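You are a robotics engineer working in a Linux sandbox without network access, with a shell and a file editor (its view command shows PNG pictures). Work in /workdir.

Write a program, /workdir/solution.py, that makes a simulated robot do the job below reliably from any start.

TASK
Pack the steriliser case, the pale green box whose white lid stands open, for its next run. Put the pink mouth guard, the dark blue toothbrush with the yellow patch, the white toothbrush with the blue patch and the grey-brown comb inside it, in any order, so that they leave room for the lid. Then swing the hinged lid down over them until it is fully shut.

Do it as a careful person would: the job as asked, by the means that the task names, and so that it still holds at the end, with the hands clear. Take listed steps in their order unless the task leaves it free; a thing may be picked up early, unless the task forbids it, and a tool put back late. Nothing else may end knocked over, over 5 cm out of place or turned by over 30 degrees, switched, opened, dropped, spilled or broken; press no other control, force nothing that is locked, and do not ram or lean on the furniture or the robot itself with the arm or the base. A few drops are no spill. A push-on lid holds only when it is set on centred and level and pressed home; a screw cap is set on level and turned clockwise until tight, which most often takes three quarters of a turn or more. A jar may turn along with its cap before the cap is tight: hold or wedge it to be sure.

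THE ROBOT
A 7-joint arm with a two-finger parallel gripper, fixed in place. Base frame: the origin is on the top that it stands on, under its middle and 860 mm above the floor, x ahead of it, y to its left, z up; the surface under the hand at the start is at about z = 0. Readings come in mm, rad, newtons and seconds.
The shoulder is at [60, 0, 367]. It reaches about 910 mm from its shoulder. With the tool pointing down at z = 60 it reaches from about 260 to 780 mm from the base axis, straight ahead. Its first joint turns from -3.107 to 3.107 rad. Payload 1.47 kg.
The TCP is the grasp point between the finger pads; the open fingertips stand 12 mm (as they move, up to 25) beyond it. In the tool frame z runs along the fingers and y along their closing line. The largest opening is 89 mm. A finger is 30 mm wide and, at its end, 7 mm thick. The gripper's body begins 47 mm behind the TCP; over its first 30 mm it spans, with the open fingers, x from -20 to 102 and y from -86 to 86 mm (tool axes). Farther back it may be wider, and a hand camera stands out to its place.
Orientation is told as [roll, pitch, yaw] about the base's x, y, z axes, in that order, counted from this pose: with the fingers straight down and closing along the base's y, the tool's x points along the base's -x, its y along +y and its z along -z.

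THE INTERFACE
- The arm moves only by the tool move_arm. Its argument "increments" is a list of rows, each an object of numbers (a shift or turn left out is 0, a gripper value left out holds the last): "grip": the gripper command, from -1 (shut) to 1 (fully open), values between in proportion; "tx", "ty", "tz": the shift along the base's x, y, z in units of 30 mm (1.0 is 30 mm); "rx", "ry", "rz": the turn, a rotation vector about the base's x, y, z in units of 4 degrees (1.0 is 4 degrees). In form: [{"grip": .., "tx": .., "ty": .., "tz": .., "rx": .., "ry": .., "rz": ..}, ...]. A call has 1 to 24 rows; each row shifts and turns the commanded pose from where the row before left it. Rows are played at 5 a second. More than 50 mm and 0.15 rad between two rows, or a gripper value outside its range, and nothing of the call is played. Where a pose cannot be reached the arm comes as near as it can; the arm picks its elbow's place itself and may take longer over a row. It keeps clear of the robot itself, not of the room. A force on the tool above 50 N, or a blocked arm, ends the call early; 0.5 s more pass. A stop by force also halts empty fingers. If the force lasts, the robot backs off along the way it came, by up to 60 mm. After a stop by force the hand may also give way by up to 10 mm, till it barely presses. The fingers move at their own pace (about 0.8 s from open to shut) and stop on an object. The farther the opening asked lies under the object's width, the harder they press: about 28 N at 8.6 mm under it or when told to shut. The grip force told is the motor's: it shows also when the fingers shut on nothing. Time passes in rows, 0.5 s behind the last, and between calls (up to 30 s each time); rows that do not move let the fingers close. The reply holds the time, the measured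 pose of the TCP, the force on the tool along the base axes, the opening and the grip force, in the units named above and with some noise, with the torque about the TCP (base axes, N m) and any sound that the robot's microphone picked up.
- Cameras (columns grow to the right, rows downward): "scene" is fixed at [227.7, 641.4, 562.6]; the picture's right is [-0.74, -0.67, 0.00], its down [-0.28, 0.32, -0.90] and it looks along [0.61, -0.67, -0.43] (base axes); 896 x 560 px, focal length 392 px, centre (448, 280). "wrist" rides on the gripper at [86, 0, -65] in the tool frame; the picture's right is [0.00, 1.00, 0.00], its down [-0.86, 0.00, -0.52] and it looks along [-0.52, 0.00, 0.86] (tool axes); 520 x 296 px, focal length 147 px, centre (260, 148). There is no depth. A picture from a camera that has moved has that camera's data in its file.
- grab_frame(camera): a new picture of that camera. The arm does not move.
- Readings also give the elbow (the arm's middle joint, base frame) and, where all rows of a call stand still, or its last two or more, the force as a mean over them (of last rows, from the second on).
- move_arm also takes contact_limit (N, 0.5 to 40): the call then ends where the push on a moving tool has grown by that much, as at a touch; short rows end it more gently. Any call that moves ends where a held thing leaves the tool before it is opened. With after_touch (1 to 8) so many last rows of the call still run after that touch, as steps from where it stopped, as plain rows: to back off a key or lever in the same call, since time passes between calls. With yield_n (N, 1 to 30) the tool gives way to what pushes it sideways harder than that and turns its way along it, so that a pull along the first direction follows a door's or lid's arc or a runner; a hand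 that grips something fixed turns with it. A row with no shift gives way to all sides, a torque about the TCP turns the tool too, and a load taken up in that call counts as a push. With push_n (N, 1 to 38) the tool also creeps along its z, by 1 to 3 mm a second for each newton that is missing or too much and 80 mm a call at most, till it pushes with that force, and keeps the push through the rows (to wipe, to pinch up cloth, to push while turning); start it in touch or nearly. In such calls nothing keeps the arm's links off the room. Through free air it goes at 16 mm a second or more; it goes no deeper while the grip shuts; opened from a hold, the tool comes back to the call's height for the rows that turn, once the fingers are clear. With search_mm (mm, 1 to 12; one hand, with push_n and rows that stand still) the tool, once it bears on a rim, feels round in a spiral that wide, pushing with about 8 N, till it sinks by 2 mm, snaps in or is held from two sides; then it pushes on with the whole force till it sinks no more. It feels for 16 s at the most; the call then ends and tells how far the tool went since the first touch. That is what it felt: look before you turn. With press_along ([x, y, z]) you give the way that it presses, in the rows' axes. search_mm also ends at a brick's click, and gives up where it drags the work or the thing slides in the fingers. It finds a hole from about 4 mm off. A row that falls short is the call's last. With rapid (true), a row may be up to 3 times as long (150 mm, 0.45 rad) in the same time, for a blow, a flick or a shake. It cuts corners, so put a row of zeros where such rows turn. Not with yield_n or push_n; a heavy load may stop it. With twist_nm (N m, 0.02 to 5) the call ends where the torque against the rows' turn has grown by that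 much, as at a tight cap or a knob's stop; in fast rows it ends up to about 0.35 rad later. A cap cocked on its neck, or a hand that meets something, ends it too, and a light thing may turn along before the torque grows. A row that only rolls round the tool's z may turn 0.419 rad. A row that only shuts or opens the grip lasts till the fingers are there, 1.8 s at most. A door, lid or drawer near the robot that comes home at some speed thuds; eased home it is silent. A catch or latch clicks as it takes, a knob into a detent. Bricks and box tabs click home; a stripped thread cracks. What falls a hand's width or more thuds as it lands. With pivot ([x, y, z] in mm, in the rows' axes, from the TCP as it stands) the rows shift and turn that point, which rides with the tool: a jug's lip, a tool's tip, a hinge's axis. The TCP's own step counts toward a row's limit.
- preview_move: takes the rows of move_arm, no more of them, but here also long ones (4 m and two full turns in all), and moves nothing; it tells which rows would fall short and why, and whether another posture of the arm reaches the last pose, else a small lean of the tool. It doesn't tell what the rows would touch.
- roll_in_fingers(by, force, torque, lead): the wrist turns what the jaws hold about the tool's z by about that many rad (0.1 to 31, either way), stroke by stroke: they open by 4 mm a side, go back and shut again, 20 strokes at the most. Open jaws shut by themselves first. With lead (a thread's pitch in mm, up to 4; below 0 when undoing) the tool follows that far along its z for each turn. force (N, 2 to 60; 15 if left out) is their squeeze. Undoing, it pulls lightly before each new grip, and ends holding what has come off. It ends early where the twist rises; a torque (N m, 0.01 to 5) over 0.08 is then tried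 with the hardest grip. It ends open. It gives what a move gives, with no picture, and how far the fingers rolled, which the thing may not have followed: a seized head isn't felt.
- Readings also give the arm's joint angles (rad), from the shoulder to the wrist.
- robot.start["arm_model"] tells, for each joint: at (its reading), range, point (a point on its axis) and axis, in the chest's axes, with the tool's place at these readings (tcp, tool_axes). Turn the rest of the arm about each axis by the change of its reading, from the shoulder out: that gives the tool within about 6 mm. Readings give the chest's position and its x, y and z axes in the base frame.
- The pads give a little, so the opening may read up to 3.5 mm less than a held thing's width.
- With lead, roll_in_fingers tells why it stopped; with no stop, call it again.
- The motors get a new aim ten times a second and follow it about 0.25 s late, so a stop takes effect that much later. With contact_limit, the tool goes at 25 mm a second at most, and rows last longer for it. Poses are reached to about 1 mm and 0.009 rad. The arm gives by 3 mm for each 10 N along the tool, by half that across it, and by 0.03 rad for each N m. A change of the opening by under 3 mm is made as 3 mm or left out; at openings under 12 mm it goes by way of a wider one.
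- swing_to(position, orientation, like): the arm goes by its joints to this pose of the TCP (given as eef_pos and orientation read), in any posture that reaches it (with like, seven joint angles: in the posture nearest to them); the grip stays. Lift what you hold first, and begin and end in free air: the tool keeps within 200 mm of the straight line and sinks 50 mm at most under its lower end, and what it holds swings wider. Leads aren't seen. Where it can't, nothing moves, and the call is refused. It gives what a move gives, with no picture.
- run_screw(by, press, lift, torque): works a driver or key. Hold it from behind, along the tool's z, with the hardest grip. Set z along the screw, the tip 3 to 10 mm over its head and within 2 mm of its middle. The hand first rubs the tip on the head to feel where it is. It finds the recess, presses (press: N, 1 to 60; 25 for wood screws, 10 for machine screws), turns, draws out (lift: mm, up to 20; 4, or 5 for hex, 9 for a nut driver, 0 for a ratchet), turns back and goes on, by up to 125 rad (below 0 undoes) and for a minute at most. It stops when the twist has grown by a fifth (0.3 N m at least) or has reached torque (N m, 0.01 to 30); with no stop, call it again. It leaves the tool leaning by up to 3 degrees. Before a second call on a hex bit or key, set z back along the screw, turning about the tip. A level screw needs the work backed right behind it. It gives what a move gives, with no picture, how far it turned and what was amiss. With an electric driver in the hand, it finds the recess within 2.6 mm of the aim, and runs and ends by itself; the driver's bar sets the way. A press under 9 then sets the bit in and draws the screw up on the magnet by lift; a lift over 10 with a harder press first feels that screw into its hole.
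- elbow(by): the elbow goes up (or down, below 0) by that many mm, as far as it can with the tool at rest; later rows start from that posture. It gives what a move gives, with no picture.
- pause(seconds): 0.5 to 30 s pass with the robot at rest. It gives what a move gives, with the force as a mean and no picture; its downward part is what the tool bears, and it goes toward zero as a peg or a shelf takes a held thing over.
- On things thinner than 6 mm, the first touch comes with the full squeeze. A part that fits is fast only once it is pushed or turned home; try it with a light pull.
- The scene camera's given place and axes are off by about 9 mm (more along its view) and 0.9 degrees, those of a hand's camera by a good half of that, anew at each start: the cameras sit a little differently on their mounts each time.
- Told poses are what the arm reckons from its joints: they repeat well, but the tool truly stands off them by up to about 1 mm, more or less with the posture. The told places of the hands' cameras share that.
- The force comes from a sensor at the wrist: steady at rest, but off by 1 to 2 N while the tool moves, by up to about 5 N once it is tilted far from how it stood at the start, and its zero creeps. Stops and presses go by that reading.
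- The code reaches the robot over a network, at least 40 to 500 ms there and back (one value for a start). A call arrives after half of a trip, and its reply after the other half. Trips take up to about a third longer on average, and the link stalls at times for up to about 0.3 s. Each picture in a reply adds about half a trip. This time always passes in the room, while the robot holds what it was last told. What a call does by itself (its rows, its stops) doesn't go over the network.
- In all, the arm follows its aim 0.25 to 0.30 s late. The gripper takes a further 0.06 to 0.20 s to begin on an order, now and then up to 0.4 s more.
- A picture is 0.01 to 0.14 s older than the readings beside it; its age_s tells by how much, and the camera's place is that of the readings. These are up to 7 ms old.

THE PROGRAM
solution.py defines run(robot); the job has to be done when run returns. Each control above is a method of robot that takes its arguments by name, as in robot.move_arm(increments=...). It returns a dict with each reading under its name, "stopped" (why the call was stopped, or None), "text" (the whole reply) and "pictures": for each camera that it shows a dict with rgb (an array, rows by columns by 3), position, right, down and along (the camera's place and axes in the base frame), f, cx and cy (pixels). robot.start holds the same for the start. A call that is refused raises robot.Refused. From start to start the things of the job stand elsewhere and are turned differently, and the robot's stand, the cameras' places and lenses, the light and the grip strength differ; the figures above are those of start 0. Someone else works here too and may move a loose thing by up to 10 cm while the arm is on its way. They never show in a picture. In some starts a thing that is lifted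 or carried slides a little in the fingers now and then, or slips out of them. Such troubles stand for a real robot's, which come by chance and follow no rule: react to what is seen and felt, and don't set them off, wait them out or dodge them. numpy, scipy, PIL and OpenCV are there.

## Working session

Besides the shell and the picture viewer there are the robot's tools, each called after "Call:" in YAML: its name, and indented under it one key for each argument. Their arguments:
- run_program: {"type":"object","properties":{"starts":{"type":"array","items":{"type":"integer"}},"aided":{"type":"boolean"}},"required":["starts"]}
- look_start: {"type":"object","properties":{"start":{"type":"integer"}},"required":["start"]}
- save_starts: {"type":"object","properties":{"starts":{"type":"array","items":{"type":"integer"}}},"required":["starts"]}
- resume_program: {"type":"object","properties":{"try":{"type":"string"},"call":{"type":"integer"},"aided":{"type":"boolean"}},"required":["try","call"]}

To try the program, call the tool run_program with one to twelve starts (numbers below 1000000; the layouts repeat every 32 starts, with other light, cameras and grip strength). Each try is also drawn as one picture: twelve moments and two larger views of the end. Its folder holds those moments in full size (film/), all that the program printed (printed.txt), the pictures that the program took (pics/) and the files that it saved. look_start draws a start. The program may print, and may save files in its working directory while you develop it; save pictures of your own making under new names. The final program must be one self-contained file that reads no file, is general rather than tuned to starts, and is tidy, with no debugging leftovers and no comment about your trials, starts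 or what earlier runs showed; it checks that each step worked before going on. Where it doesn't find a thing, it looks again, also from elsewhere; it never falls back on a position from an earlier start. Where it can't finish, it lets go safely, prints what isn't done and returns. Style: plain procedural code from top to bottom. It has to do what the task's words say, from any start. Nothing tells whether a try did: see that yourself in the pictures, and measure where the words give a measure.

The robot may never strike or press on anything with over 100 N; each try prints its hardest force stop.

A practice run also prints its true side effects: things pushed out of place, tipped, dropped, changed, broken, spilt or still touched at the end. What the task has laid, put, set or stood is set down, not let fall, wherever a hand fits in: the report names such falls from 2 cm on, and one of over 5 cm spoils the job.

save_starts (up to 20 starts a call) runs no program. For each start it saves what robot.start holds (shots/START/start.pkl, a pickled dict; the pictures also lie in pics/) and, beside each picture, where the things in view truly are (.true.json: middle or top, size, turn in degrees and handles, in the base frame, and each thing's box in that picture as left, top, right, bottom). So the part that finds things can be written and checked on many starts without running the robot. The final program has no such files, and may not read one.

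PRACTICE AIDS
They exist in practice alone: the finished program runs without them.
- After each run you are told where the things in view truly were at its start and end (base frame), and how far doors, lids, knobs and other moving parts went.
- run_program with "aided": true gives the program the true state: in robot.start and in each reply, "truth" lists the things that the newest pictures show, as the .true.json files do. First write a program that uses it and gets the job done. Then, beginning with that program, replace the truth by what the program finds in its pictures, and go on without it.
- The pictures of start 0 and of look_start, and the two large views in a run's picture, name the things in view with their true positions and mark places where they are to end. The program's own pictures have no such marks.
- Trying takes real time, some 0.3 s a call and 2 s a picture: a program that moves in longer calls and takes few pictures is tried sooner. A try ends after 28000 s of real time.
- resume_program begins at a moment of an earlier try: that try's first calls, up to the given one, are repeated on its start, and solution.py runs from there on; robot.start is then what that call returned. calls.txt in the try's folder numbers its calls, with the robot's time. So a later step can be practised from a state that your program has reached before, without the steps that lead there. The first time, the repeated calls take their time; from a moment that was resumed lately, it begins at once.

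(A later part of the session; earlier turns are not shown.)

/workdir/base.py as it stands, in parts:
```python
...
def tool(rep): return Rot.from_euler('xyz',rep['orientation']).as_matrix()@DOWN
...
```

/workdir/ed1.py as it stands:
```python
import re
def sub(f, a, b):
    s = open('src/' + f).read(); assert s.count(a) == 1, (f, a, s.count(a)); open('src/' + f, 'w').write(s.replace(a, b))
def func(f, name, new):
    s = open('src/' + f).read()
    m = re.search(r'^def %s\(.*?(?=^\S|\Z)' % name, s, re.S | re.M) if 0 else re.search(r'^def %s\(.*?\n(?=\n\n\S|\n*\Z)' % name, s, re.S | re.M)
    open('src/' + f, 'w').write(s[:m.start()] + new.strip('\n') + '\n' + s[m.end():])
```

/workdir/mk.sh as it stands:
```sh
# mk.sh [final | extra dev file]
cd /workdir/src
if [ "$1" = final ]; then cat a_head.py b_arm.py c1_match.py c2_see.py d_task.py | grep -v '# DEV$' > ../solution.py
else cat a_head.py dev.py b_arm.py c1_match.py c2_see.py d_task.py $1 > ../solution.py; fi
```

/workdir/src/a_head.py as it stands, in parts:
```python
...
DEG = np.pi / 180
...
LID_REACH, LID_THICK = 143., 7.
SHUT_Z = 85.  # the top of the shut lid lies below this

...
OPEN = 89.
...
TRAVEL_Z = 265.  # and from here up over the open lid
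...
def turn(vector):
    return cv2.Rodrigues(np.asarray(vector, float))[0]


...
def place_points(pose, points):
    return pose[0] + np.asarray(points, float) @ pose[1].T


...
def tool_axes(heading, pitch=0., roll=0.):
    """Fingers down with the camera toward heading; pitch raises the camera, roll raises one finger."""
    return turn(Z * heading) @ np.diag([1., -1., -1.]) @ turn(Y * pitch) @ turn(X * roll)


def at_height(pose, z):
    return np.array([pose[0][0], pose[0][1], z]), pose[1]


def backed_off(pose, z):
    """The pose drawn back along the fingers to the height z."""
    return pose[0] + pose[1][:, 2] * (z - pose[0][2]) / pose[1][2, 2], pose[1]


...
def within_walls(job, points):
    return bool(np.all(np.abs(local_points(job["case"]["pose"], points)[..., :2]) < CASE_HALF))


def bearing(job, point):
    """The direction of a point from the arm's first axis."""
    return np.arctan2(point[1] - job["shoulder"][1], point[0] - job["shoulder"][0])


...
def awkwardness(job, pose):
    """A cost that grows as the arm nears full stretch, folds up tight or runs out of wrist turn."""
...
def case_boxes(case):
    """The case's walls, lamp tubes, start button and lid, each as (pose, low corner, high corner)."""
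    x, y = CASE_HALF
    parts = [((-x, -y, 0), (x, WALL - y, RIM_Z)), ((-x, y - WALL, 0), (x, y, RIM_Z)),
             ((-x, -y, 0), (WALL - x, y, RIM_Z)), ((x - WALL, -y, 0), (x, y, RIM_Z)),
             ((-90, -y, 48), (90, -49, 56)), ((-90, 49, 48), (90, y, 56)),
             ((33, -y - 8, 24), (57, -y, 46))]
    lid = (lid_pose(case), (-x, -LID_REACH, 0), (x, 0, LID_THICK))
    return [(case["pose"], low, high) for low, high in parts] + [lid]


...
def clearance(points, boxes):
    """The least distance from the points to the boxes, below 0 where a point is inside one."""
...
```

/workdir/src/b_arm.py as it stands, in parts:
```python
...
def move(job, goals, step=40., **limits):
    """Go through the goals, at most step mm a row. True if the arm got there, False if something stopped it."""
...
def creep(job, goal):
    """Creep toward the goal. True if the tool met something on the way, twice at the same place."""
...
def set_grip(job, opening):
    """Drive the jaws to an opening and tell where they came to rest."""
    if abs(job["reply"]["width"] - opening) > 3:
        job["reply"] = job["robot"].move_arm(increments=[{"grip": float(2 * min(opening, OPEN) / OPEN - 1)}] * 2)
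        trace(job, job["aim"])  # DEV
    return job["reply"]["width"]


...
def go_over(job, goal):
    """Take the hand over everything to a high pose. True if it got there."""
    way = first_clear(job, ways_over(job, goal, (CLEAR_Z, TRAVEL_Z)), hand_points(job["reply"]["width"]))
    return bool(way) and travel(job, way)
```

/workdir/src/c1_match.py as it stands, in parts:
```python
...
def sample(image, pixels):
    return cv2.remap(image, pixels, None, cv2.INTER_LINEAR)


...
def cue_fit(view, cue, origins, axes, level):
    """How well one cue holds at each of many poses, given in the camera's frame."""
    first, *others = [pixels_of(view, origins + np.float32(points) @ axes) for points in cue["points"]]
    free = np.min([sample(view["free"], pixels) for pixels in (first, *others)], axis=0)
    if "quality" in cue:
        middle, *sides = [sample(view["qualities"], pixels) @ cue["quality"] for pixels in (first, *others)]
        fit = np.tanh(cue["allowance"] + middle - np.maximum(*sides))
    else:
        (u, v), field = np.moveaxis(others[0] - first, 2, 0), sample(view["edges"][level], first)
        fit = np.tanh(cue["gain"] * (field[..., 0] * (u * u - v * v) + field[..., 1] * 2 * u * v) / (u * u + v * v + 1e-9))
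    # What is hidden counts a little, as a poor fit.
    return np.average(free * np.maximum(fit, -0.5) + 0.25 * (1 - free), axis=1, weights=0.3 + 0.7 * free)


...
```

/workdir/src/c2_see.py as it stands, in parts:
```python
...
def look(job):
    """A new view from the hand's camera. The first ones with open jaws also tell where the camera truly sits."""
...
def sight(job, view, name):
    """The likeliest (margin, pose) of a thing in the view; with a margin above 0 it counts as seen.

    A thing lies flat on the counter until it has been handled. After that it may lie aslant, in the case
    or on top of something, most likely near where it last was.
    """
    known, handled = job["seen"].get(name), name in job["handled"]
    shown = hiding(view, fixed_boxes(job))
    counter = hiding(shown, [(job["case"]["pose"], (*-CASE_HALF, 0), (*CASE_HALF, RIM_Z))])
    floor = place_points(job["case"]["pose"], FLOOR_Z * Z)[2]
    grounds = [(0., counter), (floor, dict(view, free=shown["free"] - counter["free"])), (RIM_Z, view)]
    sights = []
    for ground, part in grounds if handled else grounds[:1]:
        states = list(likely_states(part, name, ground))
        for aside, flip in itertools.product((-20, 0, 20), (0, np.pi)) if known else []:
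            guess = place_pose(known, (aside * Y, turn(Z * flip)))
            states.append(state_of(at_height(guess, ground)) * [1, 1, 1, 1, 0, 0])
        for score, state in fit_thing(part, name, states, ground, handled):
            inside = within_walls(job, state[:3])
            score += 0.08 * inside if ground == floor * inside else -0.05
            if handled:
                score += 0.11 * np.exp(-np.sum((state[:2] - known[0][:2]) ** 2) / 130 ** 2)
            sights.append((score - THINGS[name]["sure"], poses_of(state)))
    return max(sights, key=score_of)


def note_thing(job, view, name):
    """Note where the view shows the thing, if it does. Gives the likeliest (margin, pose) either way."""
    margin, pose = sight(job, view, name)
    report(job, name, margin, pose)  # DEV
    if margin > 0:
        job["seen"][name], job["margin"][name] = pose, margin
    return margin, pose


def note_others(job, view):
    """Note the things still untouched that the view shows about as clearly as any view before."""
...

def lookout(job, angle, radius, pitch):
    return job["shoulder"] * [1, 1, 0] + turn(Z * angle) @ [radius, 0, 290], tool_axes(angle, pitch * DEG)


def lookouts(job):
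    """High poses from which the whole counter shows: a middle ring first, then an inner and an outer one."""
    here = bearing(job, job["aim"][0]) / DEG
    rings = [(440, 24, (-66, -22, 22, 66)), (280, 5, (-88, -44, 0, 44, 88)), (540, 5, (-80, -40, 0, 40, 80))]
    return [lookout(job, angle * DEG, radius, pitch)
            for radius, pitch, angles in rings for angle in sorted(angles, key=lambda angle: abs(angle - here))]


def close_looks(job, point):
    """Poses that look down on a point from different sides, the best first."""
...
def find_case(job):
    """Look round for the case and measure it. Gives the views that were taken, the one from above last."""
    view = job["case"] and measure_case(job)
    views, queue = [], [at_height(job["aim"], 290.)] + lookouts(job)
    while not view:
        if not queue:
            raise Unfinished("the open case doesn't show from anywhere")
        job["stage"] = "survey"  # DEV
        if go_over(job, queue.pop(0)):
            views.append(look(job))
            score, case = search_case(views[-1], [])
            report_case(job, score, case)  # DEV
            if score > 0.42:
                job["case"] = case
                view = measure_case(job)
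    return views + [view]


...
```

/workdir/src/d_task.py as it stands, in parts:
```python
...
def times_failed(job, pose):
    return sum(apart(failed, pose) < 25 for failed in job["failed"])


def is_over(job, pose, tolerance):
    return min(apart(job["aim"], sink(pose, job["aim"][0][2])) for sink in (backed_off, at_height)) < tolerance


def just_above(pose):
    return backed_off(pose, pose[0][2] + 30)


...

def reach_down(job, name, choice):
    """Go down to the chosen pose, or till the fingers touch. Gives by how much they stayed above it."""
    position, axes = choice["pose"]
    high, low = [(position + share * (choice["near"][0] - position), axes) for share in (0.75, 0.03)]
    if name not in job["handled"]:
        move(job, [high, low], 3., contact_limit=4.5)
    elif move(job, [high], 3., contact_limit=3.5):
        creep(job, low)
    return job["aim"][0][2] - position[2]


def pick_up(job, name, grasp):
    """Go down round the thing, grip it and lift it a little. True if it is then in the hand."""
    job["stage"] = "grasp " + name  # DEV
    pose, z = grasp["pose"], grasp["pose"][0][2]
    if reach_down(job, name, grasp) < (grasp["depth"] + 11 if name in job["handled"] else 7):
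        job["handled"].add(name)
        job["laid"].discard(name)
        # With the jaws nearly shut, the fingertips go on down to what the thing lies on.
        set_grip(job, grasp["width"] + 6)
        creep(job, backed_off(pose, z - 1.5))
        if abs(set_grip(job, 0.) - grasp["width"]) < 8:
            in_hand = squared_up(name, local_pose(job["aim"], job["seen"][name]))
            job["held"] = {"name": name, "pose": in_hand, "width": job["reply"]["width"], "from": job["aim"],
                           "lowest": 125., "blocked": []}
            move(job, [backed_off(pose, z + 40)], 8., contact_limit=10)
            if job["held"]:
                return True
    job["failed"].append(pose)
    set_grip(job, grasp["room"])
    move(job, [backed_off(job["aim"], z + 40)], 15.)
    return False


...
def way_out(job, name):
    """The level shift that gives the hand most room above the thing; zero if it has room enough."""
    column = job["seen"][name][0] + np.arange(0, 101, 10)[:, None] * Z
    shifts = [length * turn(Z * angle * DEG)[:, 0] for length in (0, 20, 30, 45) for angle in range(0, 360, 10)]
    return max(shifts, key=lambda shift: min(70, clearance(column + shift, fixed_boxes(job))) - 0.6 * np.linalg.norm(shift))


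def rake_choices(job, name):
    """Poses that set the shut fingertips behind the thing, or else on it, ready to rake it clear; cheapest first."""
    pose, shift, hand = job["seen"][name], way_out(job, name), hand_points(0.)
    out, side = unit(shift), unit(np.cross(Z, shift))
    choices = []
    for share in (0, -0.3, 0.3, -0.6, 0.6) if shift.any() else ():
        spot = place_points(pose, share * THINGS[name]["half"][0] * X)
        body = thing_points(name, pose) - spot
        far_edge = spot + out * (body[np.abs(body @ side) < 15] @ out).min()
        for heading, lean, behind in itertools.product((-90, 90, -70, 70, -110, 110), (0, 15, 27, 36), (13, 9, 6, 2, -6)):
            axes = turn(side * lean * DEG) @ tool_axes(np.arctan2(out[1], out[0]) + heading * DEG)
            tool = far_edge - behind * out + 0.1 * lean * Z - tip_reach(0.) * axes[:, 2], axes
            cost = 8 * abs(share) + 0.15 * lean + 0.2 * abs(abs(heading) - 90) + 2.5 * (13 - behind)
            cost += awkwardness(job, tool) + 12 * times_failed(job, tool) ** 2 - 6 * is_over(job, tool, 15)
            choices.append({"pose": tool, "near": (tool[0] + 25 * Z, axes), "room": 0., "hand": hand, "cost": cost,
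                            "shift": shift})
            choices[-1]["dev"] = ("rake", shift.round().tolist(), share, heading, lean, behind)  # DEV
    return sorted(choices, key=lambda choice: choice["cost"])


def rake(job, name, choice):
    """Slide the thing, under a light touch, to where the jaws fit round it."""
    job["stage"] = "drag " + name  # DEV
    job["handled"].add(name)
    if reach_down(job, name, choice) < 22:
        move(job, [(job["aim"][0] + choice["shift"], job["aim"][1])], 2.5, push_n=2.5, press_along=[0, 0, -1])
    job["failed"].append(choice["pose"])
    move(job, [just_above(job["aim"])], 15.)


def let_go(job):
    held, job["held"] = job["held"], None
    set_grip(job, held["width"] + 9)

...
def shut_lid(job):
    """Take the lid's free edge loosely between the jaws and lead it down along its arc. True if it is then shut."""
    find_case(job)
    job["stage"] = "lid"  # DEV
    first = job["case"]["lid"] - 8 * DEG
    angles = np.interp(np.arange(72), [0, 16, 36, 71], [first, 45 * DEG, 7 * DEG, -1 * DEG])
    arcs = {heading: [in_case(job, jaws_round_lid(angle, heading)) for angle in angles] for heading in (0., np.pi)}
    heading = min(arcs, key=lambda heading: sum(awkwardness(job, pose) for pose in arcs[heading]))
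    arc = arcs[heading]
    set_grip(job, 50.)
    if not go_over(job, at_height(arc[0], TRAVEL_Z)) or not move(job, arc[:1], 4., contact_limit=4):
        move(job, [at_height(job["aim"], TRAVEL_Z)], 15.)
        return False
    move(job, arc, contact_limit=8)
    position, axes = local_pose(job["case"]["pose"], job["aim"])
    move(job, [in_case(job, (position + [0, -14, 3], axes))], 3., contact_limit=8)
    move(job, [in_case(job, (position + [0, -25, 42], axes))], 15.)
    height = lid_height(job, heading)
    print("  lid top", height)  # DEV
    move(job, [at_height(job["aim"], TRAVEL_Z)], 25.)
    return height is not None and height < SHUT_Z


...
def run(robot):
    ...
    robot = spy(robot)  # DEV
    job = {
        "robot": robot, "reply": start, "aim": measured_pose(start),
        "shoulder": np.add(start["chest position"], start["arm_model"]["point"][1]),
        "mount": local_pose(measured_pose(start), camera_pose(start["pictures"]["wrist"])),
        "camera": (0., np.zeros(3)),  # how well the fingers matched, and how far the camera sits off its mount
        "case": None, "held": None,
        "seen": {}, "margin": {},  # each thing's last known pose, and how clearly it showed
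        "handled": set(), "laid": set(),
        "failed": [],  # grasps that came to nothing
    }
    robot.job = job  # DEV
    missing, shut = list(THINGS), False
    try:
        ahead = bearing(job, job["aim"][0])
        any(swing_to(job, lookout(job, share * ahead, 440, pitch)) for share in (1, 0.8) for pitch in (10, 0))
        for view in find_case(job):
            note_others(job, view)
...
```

```bash
cd /workdir && sh lg.sh 022_start8 "see#(3[5-9]|4[0-2]) .*white"; cat > e.py <<'E'
from ed1 import *
# one hidden flank no longer voids a band cue
sub('c1_match.py', '''    free = np.min([sample(view["free"], pixels) for pixels in (first, *others)], axis=0)
    if "quality" in cue:
        middle, *sides = [sample(view["qualities"], pixels) @ cue["quality"] for pixels in (first, *others)]
        fit = np.tanh(cue["allowance"] + middle - np.maximum(*sides))
''', '''    shown = np.array([sample(view["free"], pixels) for pixels in (first, *others)])
    free = shown[0] * (0.75 * shown[1:].max(axis=0) + 0.25 * shown[1:].min(axis=0))
    if "quality" in cue:
        middle, *sides = [sample(view["qualities"], pixels) @ cue["quality"] for pixels in (first, *others)]
        fit = np.tanh(cue["allowance"] + middle - np.where(shown[1:] < shown[1:].max(axis=0), -np.inf, sides).max(axis=0))
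''')
f='c2_see.py'
sub(f, '''            inside = within_walls(job, state[:3])
            score += 0.08 * inside if ground == floor * inside else -0.05
            if handled:
                score += 0.11 * np.exp(-np.sum((state[:2] - known[0][:2]) ** 2) / 130 ** 2)
''', '''            inside = within_walls(job, state[:3])
            strayed = np.linalg.norm(state[:2] - known[0][:2]) if known else np.inf
            score -= 0.06 * (ground != floor * inside)
            if handled:
                score += np.interp(strayed, [40, 200, 400], [0.11, 0, -0.2]) + 0.08 * inside * within_walls(job, known[0])
            else:
                score += np.interp(strayed, [10, 25], [0.06, 0])
''')
sub(f, '''    A thing lies flat on the counter until it has been handled. After that it may lie aslant, in the case
    or on top of something, most likely near where it last was.
''', '''    A thing is most likely near where it last was. It lies flat on the counter until it has been handled.
    After that it may lie aslant, in the case or on top of something.
''')
func(f, 'lookout', '''
def lookout(job, angle, radius, pitch):
    return job["shoulder"] * [1, 1, 0] + turn(Z * angle) @ [radius, 0, TRAVEL_Z], tool_axes(angle, pitch * DEG)
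''')
func(f, 'lookouts', '''
def lookouts(job):
    """High poses, well short of the walls, from which the whole counter shows: an outer ring, then an inner one."""
    here = bearing(job, job["aim"][0]) / DEG
    rings = [(440, 24, (-66, -22, 22, 66)), (280, 5, (-88, -44, 0, 44, 88))]
    return [lookout(job, angle * DEG, radius, pitch)
            for radius, pitch, angles in rings for angle in sorted(angles, key=lambda angle: abs(angle - here))]
''')
func(f, 'find', '''
def on_known_ground(job, point):
    """Whether a point is near where loose things have been seen to lie, so that the hand can safely go over it."""
    return any(np.linalg.norm(point - spot) < 330 for spot in job["ground"].values())


def find(job, name):
    """Look from above where the thing last was, then from the lookouts, and closely at whatever resembles it."""
    job["stage"] = "lost " + name  # DEV
    hunches = [job["seen"][name][0]] if name in job["seen"] else []
    queue = [pose for spot in hunches for pose in close_looks(job, spot)[:3]] + lookouts(job)
    queue += [close_looks(job, spot)[0] for spot in job["ground"].values()]
    while queue:
        if not go_over(job, queue.pop(0)):
            continue
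        set_grip(job, OPEN)
        view = look(job)
        note_others(job, view)
        margin, (spot, _) = note_thing(job, view, name)
        if margin > 0:
            return True
        fresh = len(hunches) < 6 and all(np.linalg.norm((spot - hunch)[:2]) > 60 for hunch in hunches)
        if margin > -0.09 and fresh and on_known_ground(job, spot):
            hunches.append(spot)
            queue.insert(0, close_looks(job, spot)[0])
    return False
''')
sub(f, '''            job["seen"][name], job["margin"][name] = pose, margin


def lookout''', '''            job["seen"][name], job["margin"][name], job["ground"][name] = pose, margin, pose[0]


def lookout''')
sub(f, 'at_height(job["aim"], 290.)', 'at_height(job["aim"], TRAVEL_Z)')
f='d_task.py'
sub(f, '''        "handled": set(), "laid": set(),
''', '''        "ground": {},  # where each thing lay before it was handled
        "handled": set(), "laid": set(),
''')
sub(f, 'abs(set_grip(job, 0.) - grasp["width"]) < 8:', 'abs(set_grip(job, 0.) - grasp["width"]) < (8 if name == "mouth guard" else 4):')
sub(f, 'for length in (0, 20, 30, 45)', 'for length in (0, 20, 35)')
sub(f, '''            cost = 8 * abs(share) + 0.15 * lean + 0.2 * abs(abs(heading) - 90) + 2.5 * (13 - behind)
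            cost += awkwardness(job, tool) + 12 * times_failed(job, tool) ** 2 - 6 * is_over(job, tool, 15)
            choices.append({"pose": tool, "near": (tool[0] + 25 * Z, axes), "room": 0., "hand": hand, "cost": cost,
                            "shift": shift})
''', '''            hooked = tool[0] - max(0, 11 - behind) * out, axes
            if clearance(place_points(hooked, hand), [(job["case"]["pose"], *BUTTON)]) < 8:
                continue
            cost = 8 * abs(share) + 0.15 * lean + 0.2 * abs(abs(heading) - 90) + 2.5 * (13 - behind)
            cost += awkwardness(job, tool) + 12 * times_failed(job, tool) ** 2 - 6 * is_over(job, tool, 15)
            choices.append({"pose": tool, "near": (tool[0] + 25 * Z, axes), "room": 0., "hand": hand, "cost": cost,
                            "hooked": hooked, "shift": shift})
''')
sub(f, '"""Poses that set the shut fingertips behind the thing, or else on it, ready to rake it clear; cheapest first."""', '"""Poses that bring the shut fingertips as far behind the thing as they fit, cheapest first."""')
func(f, 'rake', '''
def rake(job, name, choice):
    """Hook the thing and slide it to where the jaws fit round it. A gap too narrow is widened by nudging the case."""
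    job["stage"] = "drag " + name  # DEV
    job["handled"].add(name)
    job["failed"].append(choice["pose"])
    z = choice["hooked"][0][2]
    move(job, [at_height(choice["pose"], z + 16), at_height(choice["hooked"], z + 16)], 2., contact_limit=3.5)
    creep(job, at_height(job["aim"], z))
    move(job, [(job["aim"][0] + choice["shift"], job["aim"][1])], 2.5, push_n=2.5, press_along=[0, 0, -1])
    move(job, [just_above(job["aim"])], 15.)
    find_case(job)
''')
func(f, 'reach_down', '''
def reach_down(job, name, pose):
    """Go down to the pose, or till the fingers touch. Gives by how much they stayed above it."""
    z = pose[0][2]
    if name not in job["handled"]:
        move(job, [backed_off(pose, z + 22), backed_off(pose, z + 1)], 3., contact_limit=4.5)
    elif move(job, [backed_off(pose, z + 22)], 3., contact_limit=3.5):
        creep(job, backed_off(pose, z + 1))
    return job["aim"][0][2] - z
''')
sub(f, 'reach_down(job, name, grasp) <', 'reach_down(job, name, pose) <')
f='a_head.py'
sub(f, '''((-90, 49, 48), (90, y, 56)),
             ((33, -y - 8, 24), (57, -y, 46))]''', '((-90, 49, 48), (90, y, 56)), BUTTON]')
sub(f, '''SHUT_Z = 85.''', '''BUTTON = (33, -73, 24), (57, -65, 46)  # corners of the start button, which must not be pressed
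SHUT_Z = 85.''')
E
./py e.py; sh mk.sh; sh lg.sh 022_start3 " drag white" ; cat t_det.py | head -50
```

```text
  see#38 hover: white tb 0.16 [283,295,6] [46,0,0] err [-1,-5,0] t90
  see#39 near: white tb -0.03 [281,295,6] [45,0,0] err [-2,-3,0] t90
  see#40 lost: white tb 0.16 [283,296,6] [46,0,0] err [0,-5,0] t90
  see#41 near: white tb 0.06 [280,293,6] [46,0,0] err [-5,-4,0] t90
  see#42 near: white tb 0.01 [283,296,6] [46,0,0] err [0,-4,0] t90
   t894 drag white tb p[506,264,43] e0.6 w0.0 F[0.6,-0.2,-0.8]  
   t897 drag white tb p[506,264,36] e9.8 w0.0 F[1.1,0.1,-0.6]  TOUCH
   t898 drag white tb p[506,264,36] e11.9 w0.0 F[0.9,-0.5,-0.7]  TOUCH
   t903 drag white tb p[540,292,36] e1.1 w0.0 F[0.4,0.2,2.5]  
   t904 drag white tb p[540,292,37] e36.7 w0.0 F[0.4,-0.1,-1.2]  
from vz import *
from multiprocessing import Pool
loadsrc('c1_match'); cv2.setNumThreads(1)
names=[n for n in NAMES if any(a in n for a in sys.argv[1].split(','))]; stages=sys.argv[2].split(',')
def work(d):
    out=[]
    for l,v,T,now in walk(d,stages):
        c=l['c']; case=tcase(T); v=G['hiding'](v,G['fixed_boxes']({'case':case})+[(case['pose'],(-115,-65,0),(115,65,70))])
        for n in names:
            if l['stage'].split()[0] in('hover','near') and n not in l['stage']: continue
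            if T[n]['centre'][2]>8 or (T[n]['tilt']>150): continue
            o,R=tpose(T[n])
            F=G['climb'](lambda s,k:G['match'](v,n,G['poses_of'](s),k),G['likely_states'](v,n,0.),np.diag([7.,7.,0.,.122,0.,0.])[[0,1,3]])
            good=[f for f in F if np.linalg.norm(f[1][:3]-o)<14]; bad=[f for f in F if np.linalg.norm(f[1][:3]-o)>=45]
            r={'file':l['file'],'n':n,'stage':l['stage'],'in':n in now,'dist':np.linalg.norm(o-v['pose'][0]),'true':(o,R),'c':c,'good':good[0] if good else (0,None),'bad':bad[0] if bad else (0,None),'top':F[0]}
            for k in('good','bad'):
                if r[k][1] is not None: v['parts']=[]; G['match'](v,n,G['poses_of'](r[k][1][None]),2); r[k+'p']=v['parts']
            out.append(r)
    return out
def crop(r,pose):
    p=fix(loadpic(r['file']),np.r_[r['c'],0,0,0]); return patch(p,pose[0]+[0,0,6],pose[1][:,0],-pose[1][:,1],260,110,1.)
if __name__=='__main__':
    t=time.time(); A=sum(Pool(2).map(work,runs()),[]); print('time',time.time()-t,len(A)); ims=[];lab=[]
    for n in names:
        B=[r for r in A if r['n']==n]; P=[r for r in B if r['in'] and r['dist']<560]
        q=lambda x:np.percentile(x,[0,5,10,25,50,75,90,95,100]).round(2)
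        print(n,len(P),'\n true',q([r['good'][0] for r in P]),'\n false',q([r['bad'][0] for r in B]))
        best={}
        for r in B: k=r['file'].split('/')[1]; best[k]=(max(best.get(k,(0,0))[0],r['good'][0]),max(best.get(k,(0,0))[1],r['bad'][0]))
        print(' per run',[(k[4:],round(float(a),2),round(float(b),2)) for k,(a,b) in sorted(best.items(),key=lambda x:x[1][0]-x[1][1])[:4]])
        E=np.array([np.r_[((r['good'][1][:3]-r['true'][0])@r['true'][1])[:2],(np.degrees(r['good'][1][3]-np.arctan2(r['true'][1][1,0],r['true'][1][0,0]))+90)%180-90] for r in P if r['good'][0]>.5])
        print(' err',E.mean(0).round(1),E.std(0).round(1),abs(E).max(0).round(1))
        for r in sorted(P,key=lambda r:r['good'][0])[:12]: ims.append(crop(r,r['true'])); lab.append('T %.2f %s\n%s'%(r['good'][0],r['file'][5:-10].replace('start','').replace('/pics',''),r.get('goodp','')))
        for r in sorted(B,key=lambda r:-r['bad'][0])[:6]: ims.append(crop(r,G['poses_of'](r['bad'][1]))); lab.append('F %.2f %s\n%s'%(r['bad'][0],r['file'][5:-10].replace('start','').replace('/pics',''),r['badp']))
    grid(ims,6,'v/m.jpg',[s.replace('0.','.').replace(', ',' ') for s in lab])
```

```bash
cd /workdir && cat mk.sh && wc -l src/*.py && cat src/a_head.py src/b_arm.py
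```

```text
# mk.sh [final | extra dev file]
cd /workdir/src
if [ "$1" = final ]; then cat a_head.py b_arm.py c1_match.py c2_see.py d_task.py | grep -v '# DEV$' > ../solution.py
else cat a_head.py dev.py b_arm.py c1_match.py c2_see.py d_task.py $1 > ../solution.py; fi
   218 src/a_head.py
   150 src/b_arm.py
   307 src/c1_match.py
   152 src/c2_see.py
    49 src/c_truth.py
   433 src/d_task.py
    31 src/dev.py
    14 src/x_dbg.py
    16 src/x_drop.py
    10 src/x_res.py
  1380 total
"""Pack the steriliser case with the comb, two toothbrushes and the mouth guard, then shut its lid.

Lengths are in mm and angles in rad. A pose is (position, 3x3 axes), in the base frame unless told otherwise.
"""
import itertools

import cv2
import numpy as np
from scipy.spatial.transform import Rotation

DEG = np.pi / 180
X, Y, Z = np.eye(3)
ORIGIN = (np.zeros(3), np.eye(3))

# The case, in its own frame: origin under its middle, x along it, y toward the hinge.
CASE_HALF = np.array([115., 65.])
RIM_Z, FLOOR_Z, WALL = 70., 18., 6.
HINGE = np.array([0., 67., 73.])
LID_REACH, LID_THICK = 143., 7.
BUTTON = (33, -73, 24), (57, -65, 46)  # corners of the start button, which must not be pressed
SHUT_Z = 85.  # the top of the shut lid lies below this

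# The things in packing order: half sizes along their own x and y, height, place in the case,
# and how well a picture has to match for the thing to count as seen.
THINGS = {
    "comb": {"half": (65, 15), "height": 6, "slot": (0, -10), "sure": 0.72},
    "blue toothbrush": {"half": (83, 6), "height": 12, "slot": (0, 19), "sure": 0.56},
    "white toothbrush": {"half": (86, 6), "height": 12, "slot": (0, -12), "sure": 0.62},
    "mouth guard": {"half": (30, 21), "height": 12, "slot": (25, 0), "sure": 0.57},
}

OPEN = 89.
PAD = 20 * Z     # where the fingers hold a thing, in the tool's frame
CLEAR_Z = 190.   # from here up the fingers pass over whatever stands about
TRAVEL_Z = 265.  # and from here up over the open lid


class Unfinished(Exception):
    """The job can't be taken any further."""


# ---------------------------------------------------------------- geometry

def turn(vector):
    return cv2.Rodrigues(np.asarray(vector, float))[0]


def unit(vector):
    return vector / np.maximum(np.linalg.norm(vector, axis=-1, keepdims=True), 1e-9)


def score_of(found):
    return found[0]


def place_points(pose, points):
    return pose[0] + np.asarray(points, float) @ pose[1].T


def local_points(pose, points):
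    return (np.asarray(points, float) - pose[0]) @ pose[1]


def place_pose(frame, pose):
    return place_points(frame, pose[0]), frame[1] @ pose[1]


def local_pose(frame, pose):
    return local_points(frame, pose[0]), frame[1].T @ pose[1]


def apart(first, second):
    """How far two poses differ, a turn counting as the arc that it makes at about 70 mm."""
    return np.linalg.norm(first[0] - second[0]) + 50 * np.linalg.norm(first[1] - second[1])


def tool_axes(heading, pitch=0., roll=0.):
    """Fingers down with the camera toward heading; pitch raises the camera, roll raises one finger."""
    return turn(Z * heading) @ np.diag([1., -1., -1.]) @ turn(Y * pitch) @ turn(X * roll)


def at_height(pose, z):
    return np.array([pose[0][0], pose[0][1], z]), pose[1]


def backed_off(pose, z):
    """The pose drawn back along the fingers to the height z."""
    return pose[0] + pose[1][:, 2] * (z - pose[0][2]) / pose[1][2, 2], pose[1]


def lid_pose(case):
    """The lid's frame: origin on the hinge, its underside in the plane z = 0, its free edge toward -y."""
    return place_pose(case["pose"], (HINGE, turn(-X * case["lid"])))


def in_case(job, pose):
    return place_pose(job["case"]["pose"], pose)


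def within_walls(job, points):
    return bool(np.all(np.abs(local_points(job["case"]["pose"], points)[..., :2]) < CASE_HALF))


def bearing(job, point):
    """The direction of a point from the arm's first axis."""
    return np.arctan2(point[1] - job["shoulder"][1], point[0] - job["shoulder"][0])


def lean_of(pose):
    """The rotation vector that tips the fingers from straight down into this pose."""
    x, y, z = pose[1][:, 2]
    return unit(np.array([y, -x, 0.])) * np.arctan2(np.hypot(x, y), -z)


def twist_of(job, pose):
    """How far the camera is turned from facing away from the robot; the last joint ends near half a turn."""
    level = pose[1][:, 0] @ turn(lean_of(pose)) @ turn(Z * bearing(job, pose[0]))
    return np.arctan2(level[1], level[0])


# ---------------------------------------------------------------- room for the hand

def tip_reach(opening):
    """How far the fingertips stand beyond the TCP."""
    return np.interp(opening, [0, 20, 40, 60, 75, 89], [24.6, 25.2, 24.3, 21.2, 17.4, 12.3])


def box_points(low, high, spacing):
    spans = [np.linspace(a, b, int(np.ceil((b - a) / spacing)) + 1) for a, b in zip(low, high)]
    points = np.array(list(itertools.product(*spans)))
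    return points[((points == low) | (points == high)).any(axis=1)]


def finger_points(opening):
    """Points along the outline of one finger and its linkage, in the tool's frame."""
    tip, gap = tip_reach(opening), opening / 2
    knuckle = np.interp(opening, [0, 20, 40, 89], [57, 65, 72, 86])
    finger = np.array([(0, -12), (0, 0), (7, 0), (7, -15), (14, -15), (14, -38), (18, -41)]) + (gap, tip)
    corners = np.vstack([finger, [(knuckle - 5, -46), (knuckle, -50), (knuckle, -66)]])
    outline = np.vstack([np.linspace(a, b, int(np.linalg.norm(b - a) / 4) + 2)[1:] for a, b in zip(corners, corners[1:])])
    return np.vstack([np.insert(outline, 0, x, axis=1) for x in (-15, 0, 15)])


def hand_points(opening):
    """Points on the fingers, the gripper's body and its camera, in the tool's frame."""
    body = [((-20, -55, -80), (20, 55, -47)), ((-36, -52, -150), (36, 52, -80)),
            ((-58, -20, -130), (-36, 20, -85)), ((68, -15, -105), (102, 15, -57)),
            ((-40, -40, -250), (40, 40, -150))]
    finger = finger_points(opening)
    return np.vstack([finger, finger * [1, -1, 1]] + [box_points(low, high, 25.) for low, high in body])


def wrist_of(job, pose):
    """Where the forearm ends: behind the hand and set off toward the robot."""
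    along = pose[1][:, 2]
    outward = unit((pose[0] - job["shoulder"]) * [1, 1, 0])
    return pose[0] - 247 * along - 76 * unit(outward - along * (outward @ along))


def arm_points(job, pose, load):
    """The points that ride with the tool, and points under the wrist and forearm, in the base frame."""
    wrist = wrist_of(job, pose)
    forearm = wrist + np.arange(0, 151, 30)[:, None] * unit(job["shoulder"] + 200 * Z - wrist)
    around = 45 * unit(np.array([(x, y, -z) for x in (-1, 0, 1) for y in (-1, 0, 1) for z in (0.2, 1)]))
    return np.vstack([place_points(pose, load), *(forearm[:, None] + around)])


def awkwardness(job, pose):
    """A cost that grows as the arm nears full stretch, folds up tight or runs out of wrist turn."""
    wrist = wrist_of(job, pose) - job["shoulder"]
    outward = unit((pose[0] - job["shoulder"]) * [1, 1, 0])
    twist = abs(twist_of(job, pose))
    return (max(0., np.linalg.norm(wrist) - 618) + 0.6 * max(0., 165 - wrist @ outward)
            + 0.5 * max(0., twist / DEG - 135) + twist)


def case_boxes(case):
    """The case's walls, lamp tubes, start button and lid, each as (pose, low corner, high corner)."""
    x, y = CASE_HALF
    parts = [((-x, -y, 0), (x, WALL - y, RIM_Z)), ((-x, y - WALL, 0), (x, y, RIM_Z)),
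             ((-x, -y, 0), (WALL - x, y, RIM_Z)), ((x - WALL, -y, 0), (x, y, RIM_Z)),
             ((-90, -y, 48), (90, -49, 56)), ((-90, 49, 48), (90, y, 56)), BUTTON]
    lid = (lid_pose(case), (-x, -LID_REACH, 0), (x, 0, LID_THICK))
    return [(case["pose"], low, high) for low, high in parts] + [lid]


def fixed_boxes(job):
    """The plate that the arm is bolted to and, once it is found, the case."""
    plate = (ORIGIN, (-165, -140, 78), (138, 225, 100))
    return [plate] + (case_boxes(job["case"]) if job["case"] else [])


def thing_box(name, pose):
    x, y = THINGS[name]["half"]
    return pose, (-x, -y, 0), (x, y, THINGS[name]["height"])


def thing_points(name, pose):
    return place_points(pose, box_points(*thing_box(name, pose)[1:], 15.))


def clearance(points, boxes):
    """The least distance from the points to the boxes, below 0 where a point is inside one."""
    least = np.inf
    for pose, low, high in boxes:
        local = local_points(pose, points)
        outside = np.maximum(np.array(low) - local, local - np.array(high))
        distance = np.linalg.norm(np.maximum(outside, 0), axis=-1) + np.minimum(outside.max(axis=-1), 0)
        least = np.minimum(least, distance.min(axis=-1))
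    return least


def in_sight(job, tool, points):
    """Whether the hand's camera has a free line to all the points when the tool stands at that pose."""
    camera = place_points(tool, job["mount"][0])
    return clearance(np.vstack(np.linspace(points, camera, 40)[2:]), fixed_boxes(job)) > 2


# ---------------------------------------------------------------- moving the arm

def measured_pose(reply):
    axes = Rotation.from_euler("xyz", reply["orientation"]).as_matrix() @ tool_axes(np.pi)
    return np.array(reply["eef_pos"], float), axes


def path_through(job, goals, step, swing=7.5 * DEG):
    """Poses on straight lines through the goals, turning the way that keeps the last joint in its range."""
    poses = [job["aim"]]
    for goal in goals:
        start, end = [np.r_[pose[0], lean_of(pose), bearing(job, pose[0]) + twist_of(job, pose)]
                      for pose in (poses[-1], goal)]
        change = end - start
        steps = max(np.linalg.norm(change[:3]) / step, np.linalg.norm(change[3:] * [1.3, 1.3, 0, 1]) / swing)
        states = np.linspace(start, end, int(steps + 1.99))[1:]
        poses += [(state[:3], turn(state[3:6]) @ tool_axes(state[6])) for state in states]
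    return poses


def rows_along(poses):
    rows = []
    for before, after in zip(poses, poses[1:]):
        spin = Rotation.from_matrix(after[1] @ before[1].T).as_rotvec()
        values = np.r_[(after[0] - before[0]) / 30, spin / (4 * DEG)]
        rows.append(dict(zip(("tx", "ty", "tz", "rx", "ry", "rz"), map(float, values))))
    return rows


def follow_load(job, reached):
    """Keep track of where a held thing is. False if it has just slipped out."""
    held, stopped = job["held"], job["reply"]["stopped"] or ""
    if not held:
        return True
    gripped = job["reply"]["width"] > 0.55 * held["width"]
    if gripped or stopped:
        job["seen"][held["name"]] = place_pose(reached, held["pose"])
    if not gripped or "left the tool" in stopped:
        print(f"The {held['name']} slipped out of the fingers.")
        job["held"] = None
    return bool(job["held"])


def move(job, goals, step=40., **limits):
    """Go through the goals, at most step mm a row. True if the arm got there, False if something stopped it."""
    poses = path_through(job, goals, step)
    rows = rows_along(poses)
    for first in range(0, len(rows), 24):
        job["reply"] = job["robot"].move_arm(increments=rows[first:first + 24], **limits)
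        aim, reached = poses[min(first + 24, len(rows))], measured_pose(job["reply"])
        trace(job, aim)  # DEV
        if not follow_load(job, reached) or job["reply"]["stopped"] or apart(aim, reached) > 10:
            job["aim"] = reached
            return False
        # Rows add up small errors, so the tally of the aim is drawn toward what the arm reports.
        job["aim"] = (aim[0] + reached[0]) / 2, Rotation.from_matrix([aim[1], reached[1]]).mean().as_matrix()
    return True


def creep(job, goal):
    """Creep toward the goal. True if the tool met something on the way, twice at the same place."""
    touch = None
    for _ in range(8):
        if move(job, [goal], 0.7, contact_limit=0.9):
            return False
        if "as was asked" not in (job["reply"]["stopped"] or "") or touch and apart(touch, job["aim"]) < 1.5:
            break
        touch = job["aim"]
    return True


def set_grip(job, opening):
    """Drive the jaws to an opening and tell where they came to rest."""
    if abs(job["reply"]["width"] - opening) > 3:
        job["reply"] = job["robot"].move_arm(increments=[{"grip": float(2 * min(opening, OPEN) / OPEN - 1)}] * 2)
        trace(job, job["aim"])  # DEV
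    return job["reply"]["width"]


def swing_to(job, pose):
    """Swing to a pose in the plain posture: elbow up and the whole arm in one upright plane."""
    angles = Rotation.from_matrix(pose[1] @ tool_axes(np.pi).T).as_euler("xyz")
    like = [float(bearing(job, pose[0])), -0.2, 0., 2.1, 0., 1.3, float(-twist_of(job, pose))]
    try:
        job["reply"] = job["robot"].swing_to(position=pose[0].tolist(), orientation=angles.tolist(), like=like)
    except job["robot"].Refused:
        print("   swing refused", __import__("sys").exc_info()[1])  # DEV
        return False
    trace(job, pose)  # DEV
    job["aim"] = measured_pose(job["reply"])
    return not job["reply"]["stopped"]


def can_follow(job, goals):
    """Ask the robot whether its joints and its own body allow this way."""
    try:
        reply = job["robot"].preview_move(increments=rows_along(path_through(job, goals, 130., 30 * DEG)))
    except job["robot"].Refused:
        print("   preview refused", __import__("sys").exc_info()[1])  # DEV
        return False
    if "would fall short" in reply: print("   preview:", reply["text"][:150])  # DEV
    return "would fall short" not in reply


def ways_over(job, goal, heights, detours=([],)):
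    """Ways that rise to one of the heights, cross, and come down on the goal, upright or along the fingers."""
    ways = []
    for z, detour in itertools.product(np.unique(np.maximum(heights, goal[0][2])), detours):
        for rise, sink in itertools.product((backed_off, at_height), repeat=2):
            if (rise is backed_off or job["aim"][1][2, 2] > -0.998) and (sink is backed_off or goal[1][2, 2] > -0.998):
                ways.append([rise(job["aim"], max(z, job["aim"][0][2])), *[at_height(pose, z) for pose in detour],
                             sink(goal, z), sink(goal, np.clip(CLEAR_Z, goal[0][2], z)), goal])
    return ways


def first_clear(job, ways, load):
    """The first of the ways to one goal that keeps hand and load off the case and that the arm can follow."""
    def gap(poses):
        return clearance(np.vstack([arm_points(job, pose, load) for pose in poses]), fixed_boxes(job))

    wanted = min(15., gap([job["aim"], ways[0][-1]]) - 1)
    tight = []
    for way in ways:
        room = gap(path_through(job, way, 18.))
        if room > wanted and can_follow(job, way):
            return way
        if min(3., wanted - 3) < room <= wanted:
            tight.append((room, way))
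    return next((way for _, way in sorted(tight, key=score_of, reverse=True) if can_follow(job, way)), None)


def travel(job, way, step=35.):
    """Follow a way, slowly and by feel where the hand is low among things. After a touch it draws back."""
    poses = path_through(job, way, step)
    legs = zip(poses, poses[1:])
    for low, stretch in itertools.groupby(legs, lambda leg: leg[1][0][2] < min(CLEAR_Z - 3, leg[0][0][2] + 5)):
        goals = [end for _, end in stretch]
        if not (move(job, goals, 15., contact_limit=4.5) if low else move(job, goals, step)):
            passed = int(np.argmin([apart(job["aim"], pose) for pose in poses]))
            move(job, [poses[max(passed - 1, 0)]], 10.)
            return False
    return True


def go_over(job, goal):
    """Take the hand over everything to a high pose. True if it got there."""
    way = first_clear(job, ways_over(job, goal, (CLEAR_Z, TRAVEL_Z)), hand_points(job["reply"]["width"]))
    return bool(way) and travel(job, way)
```

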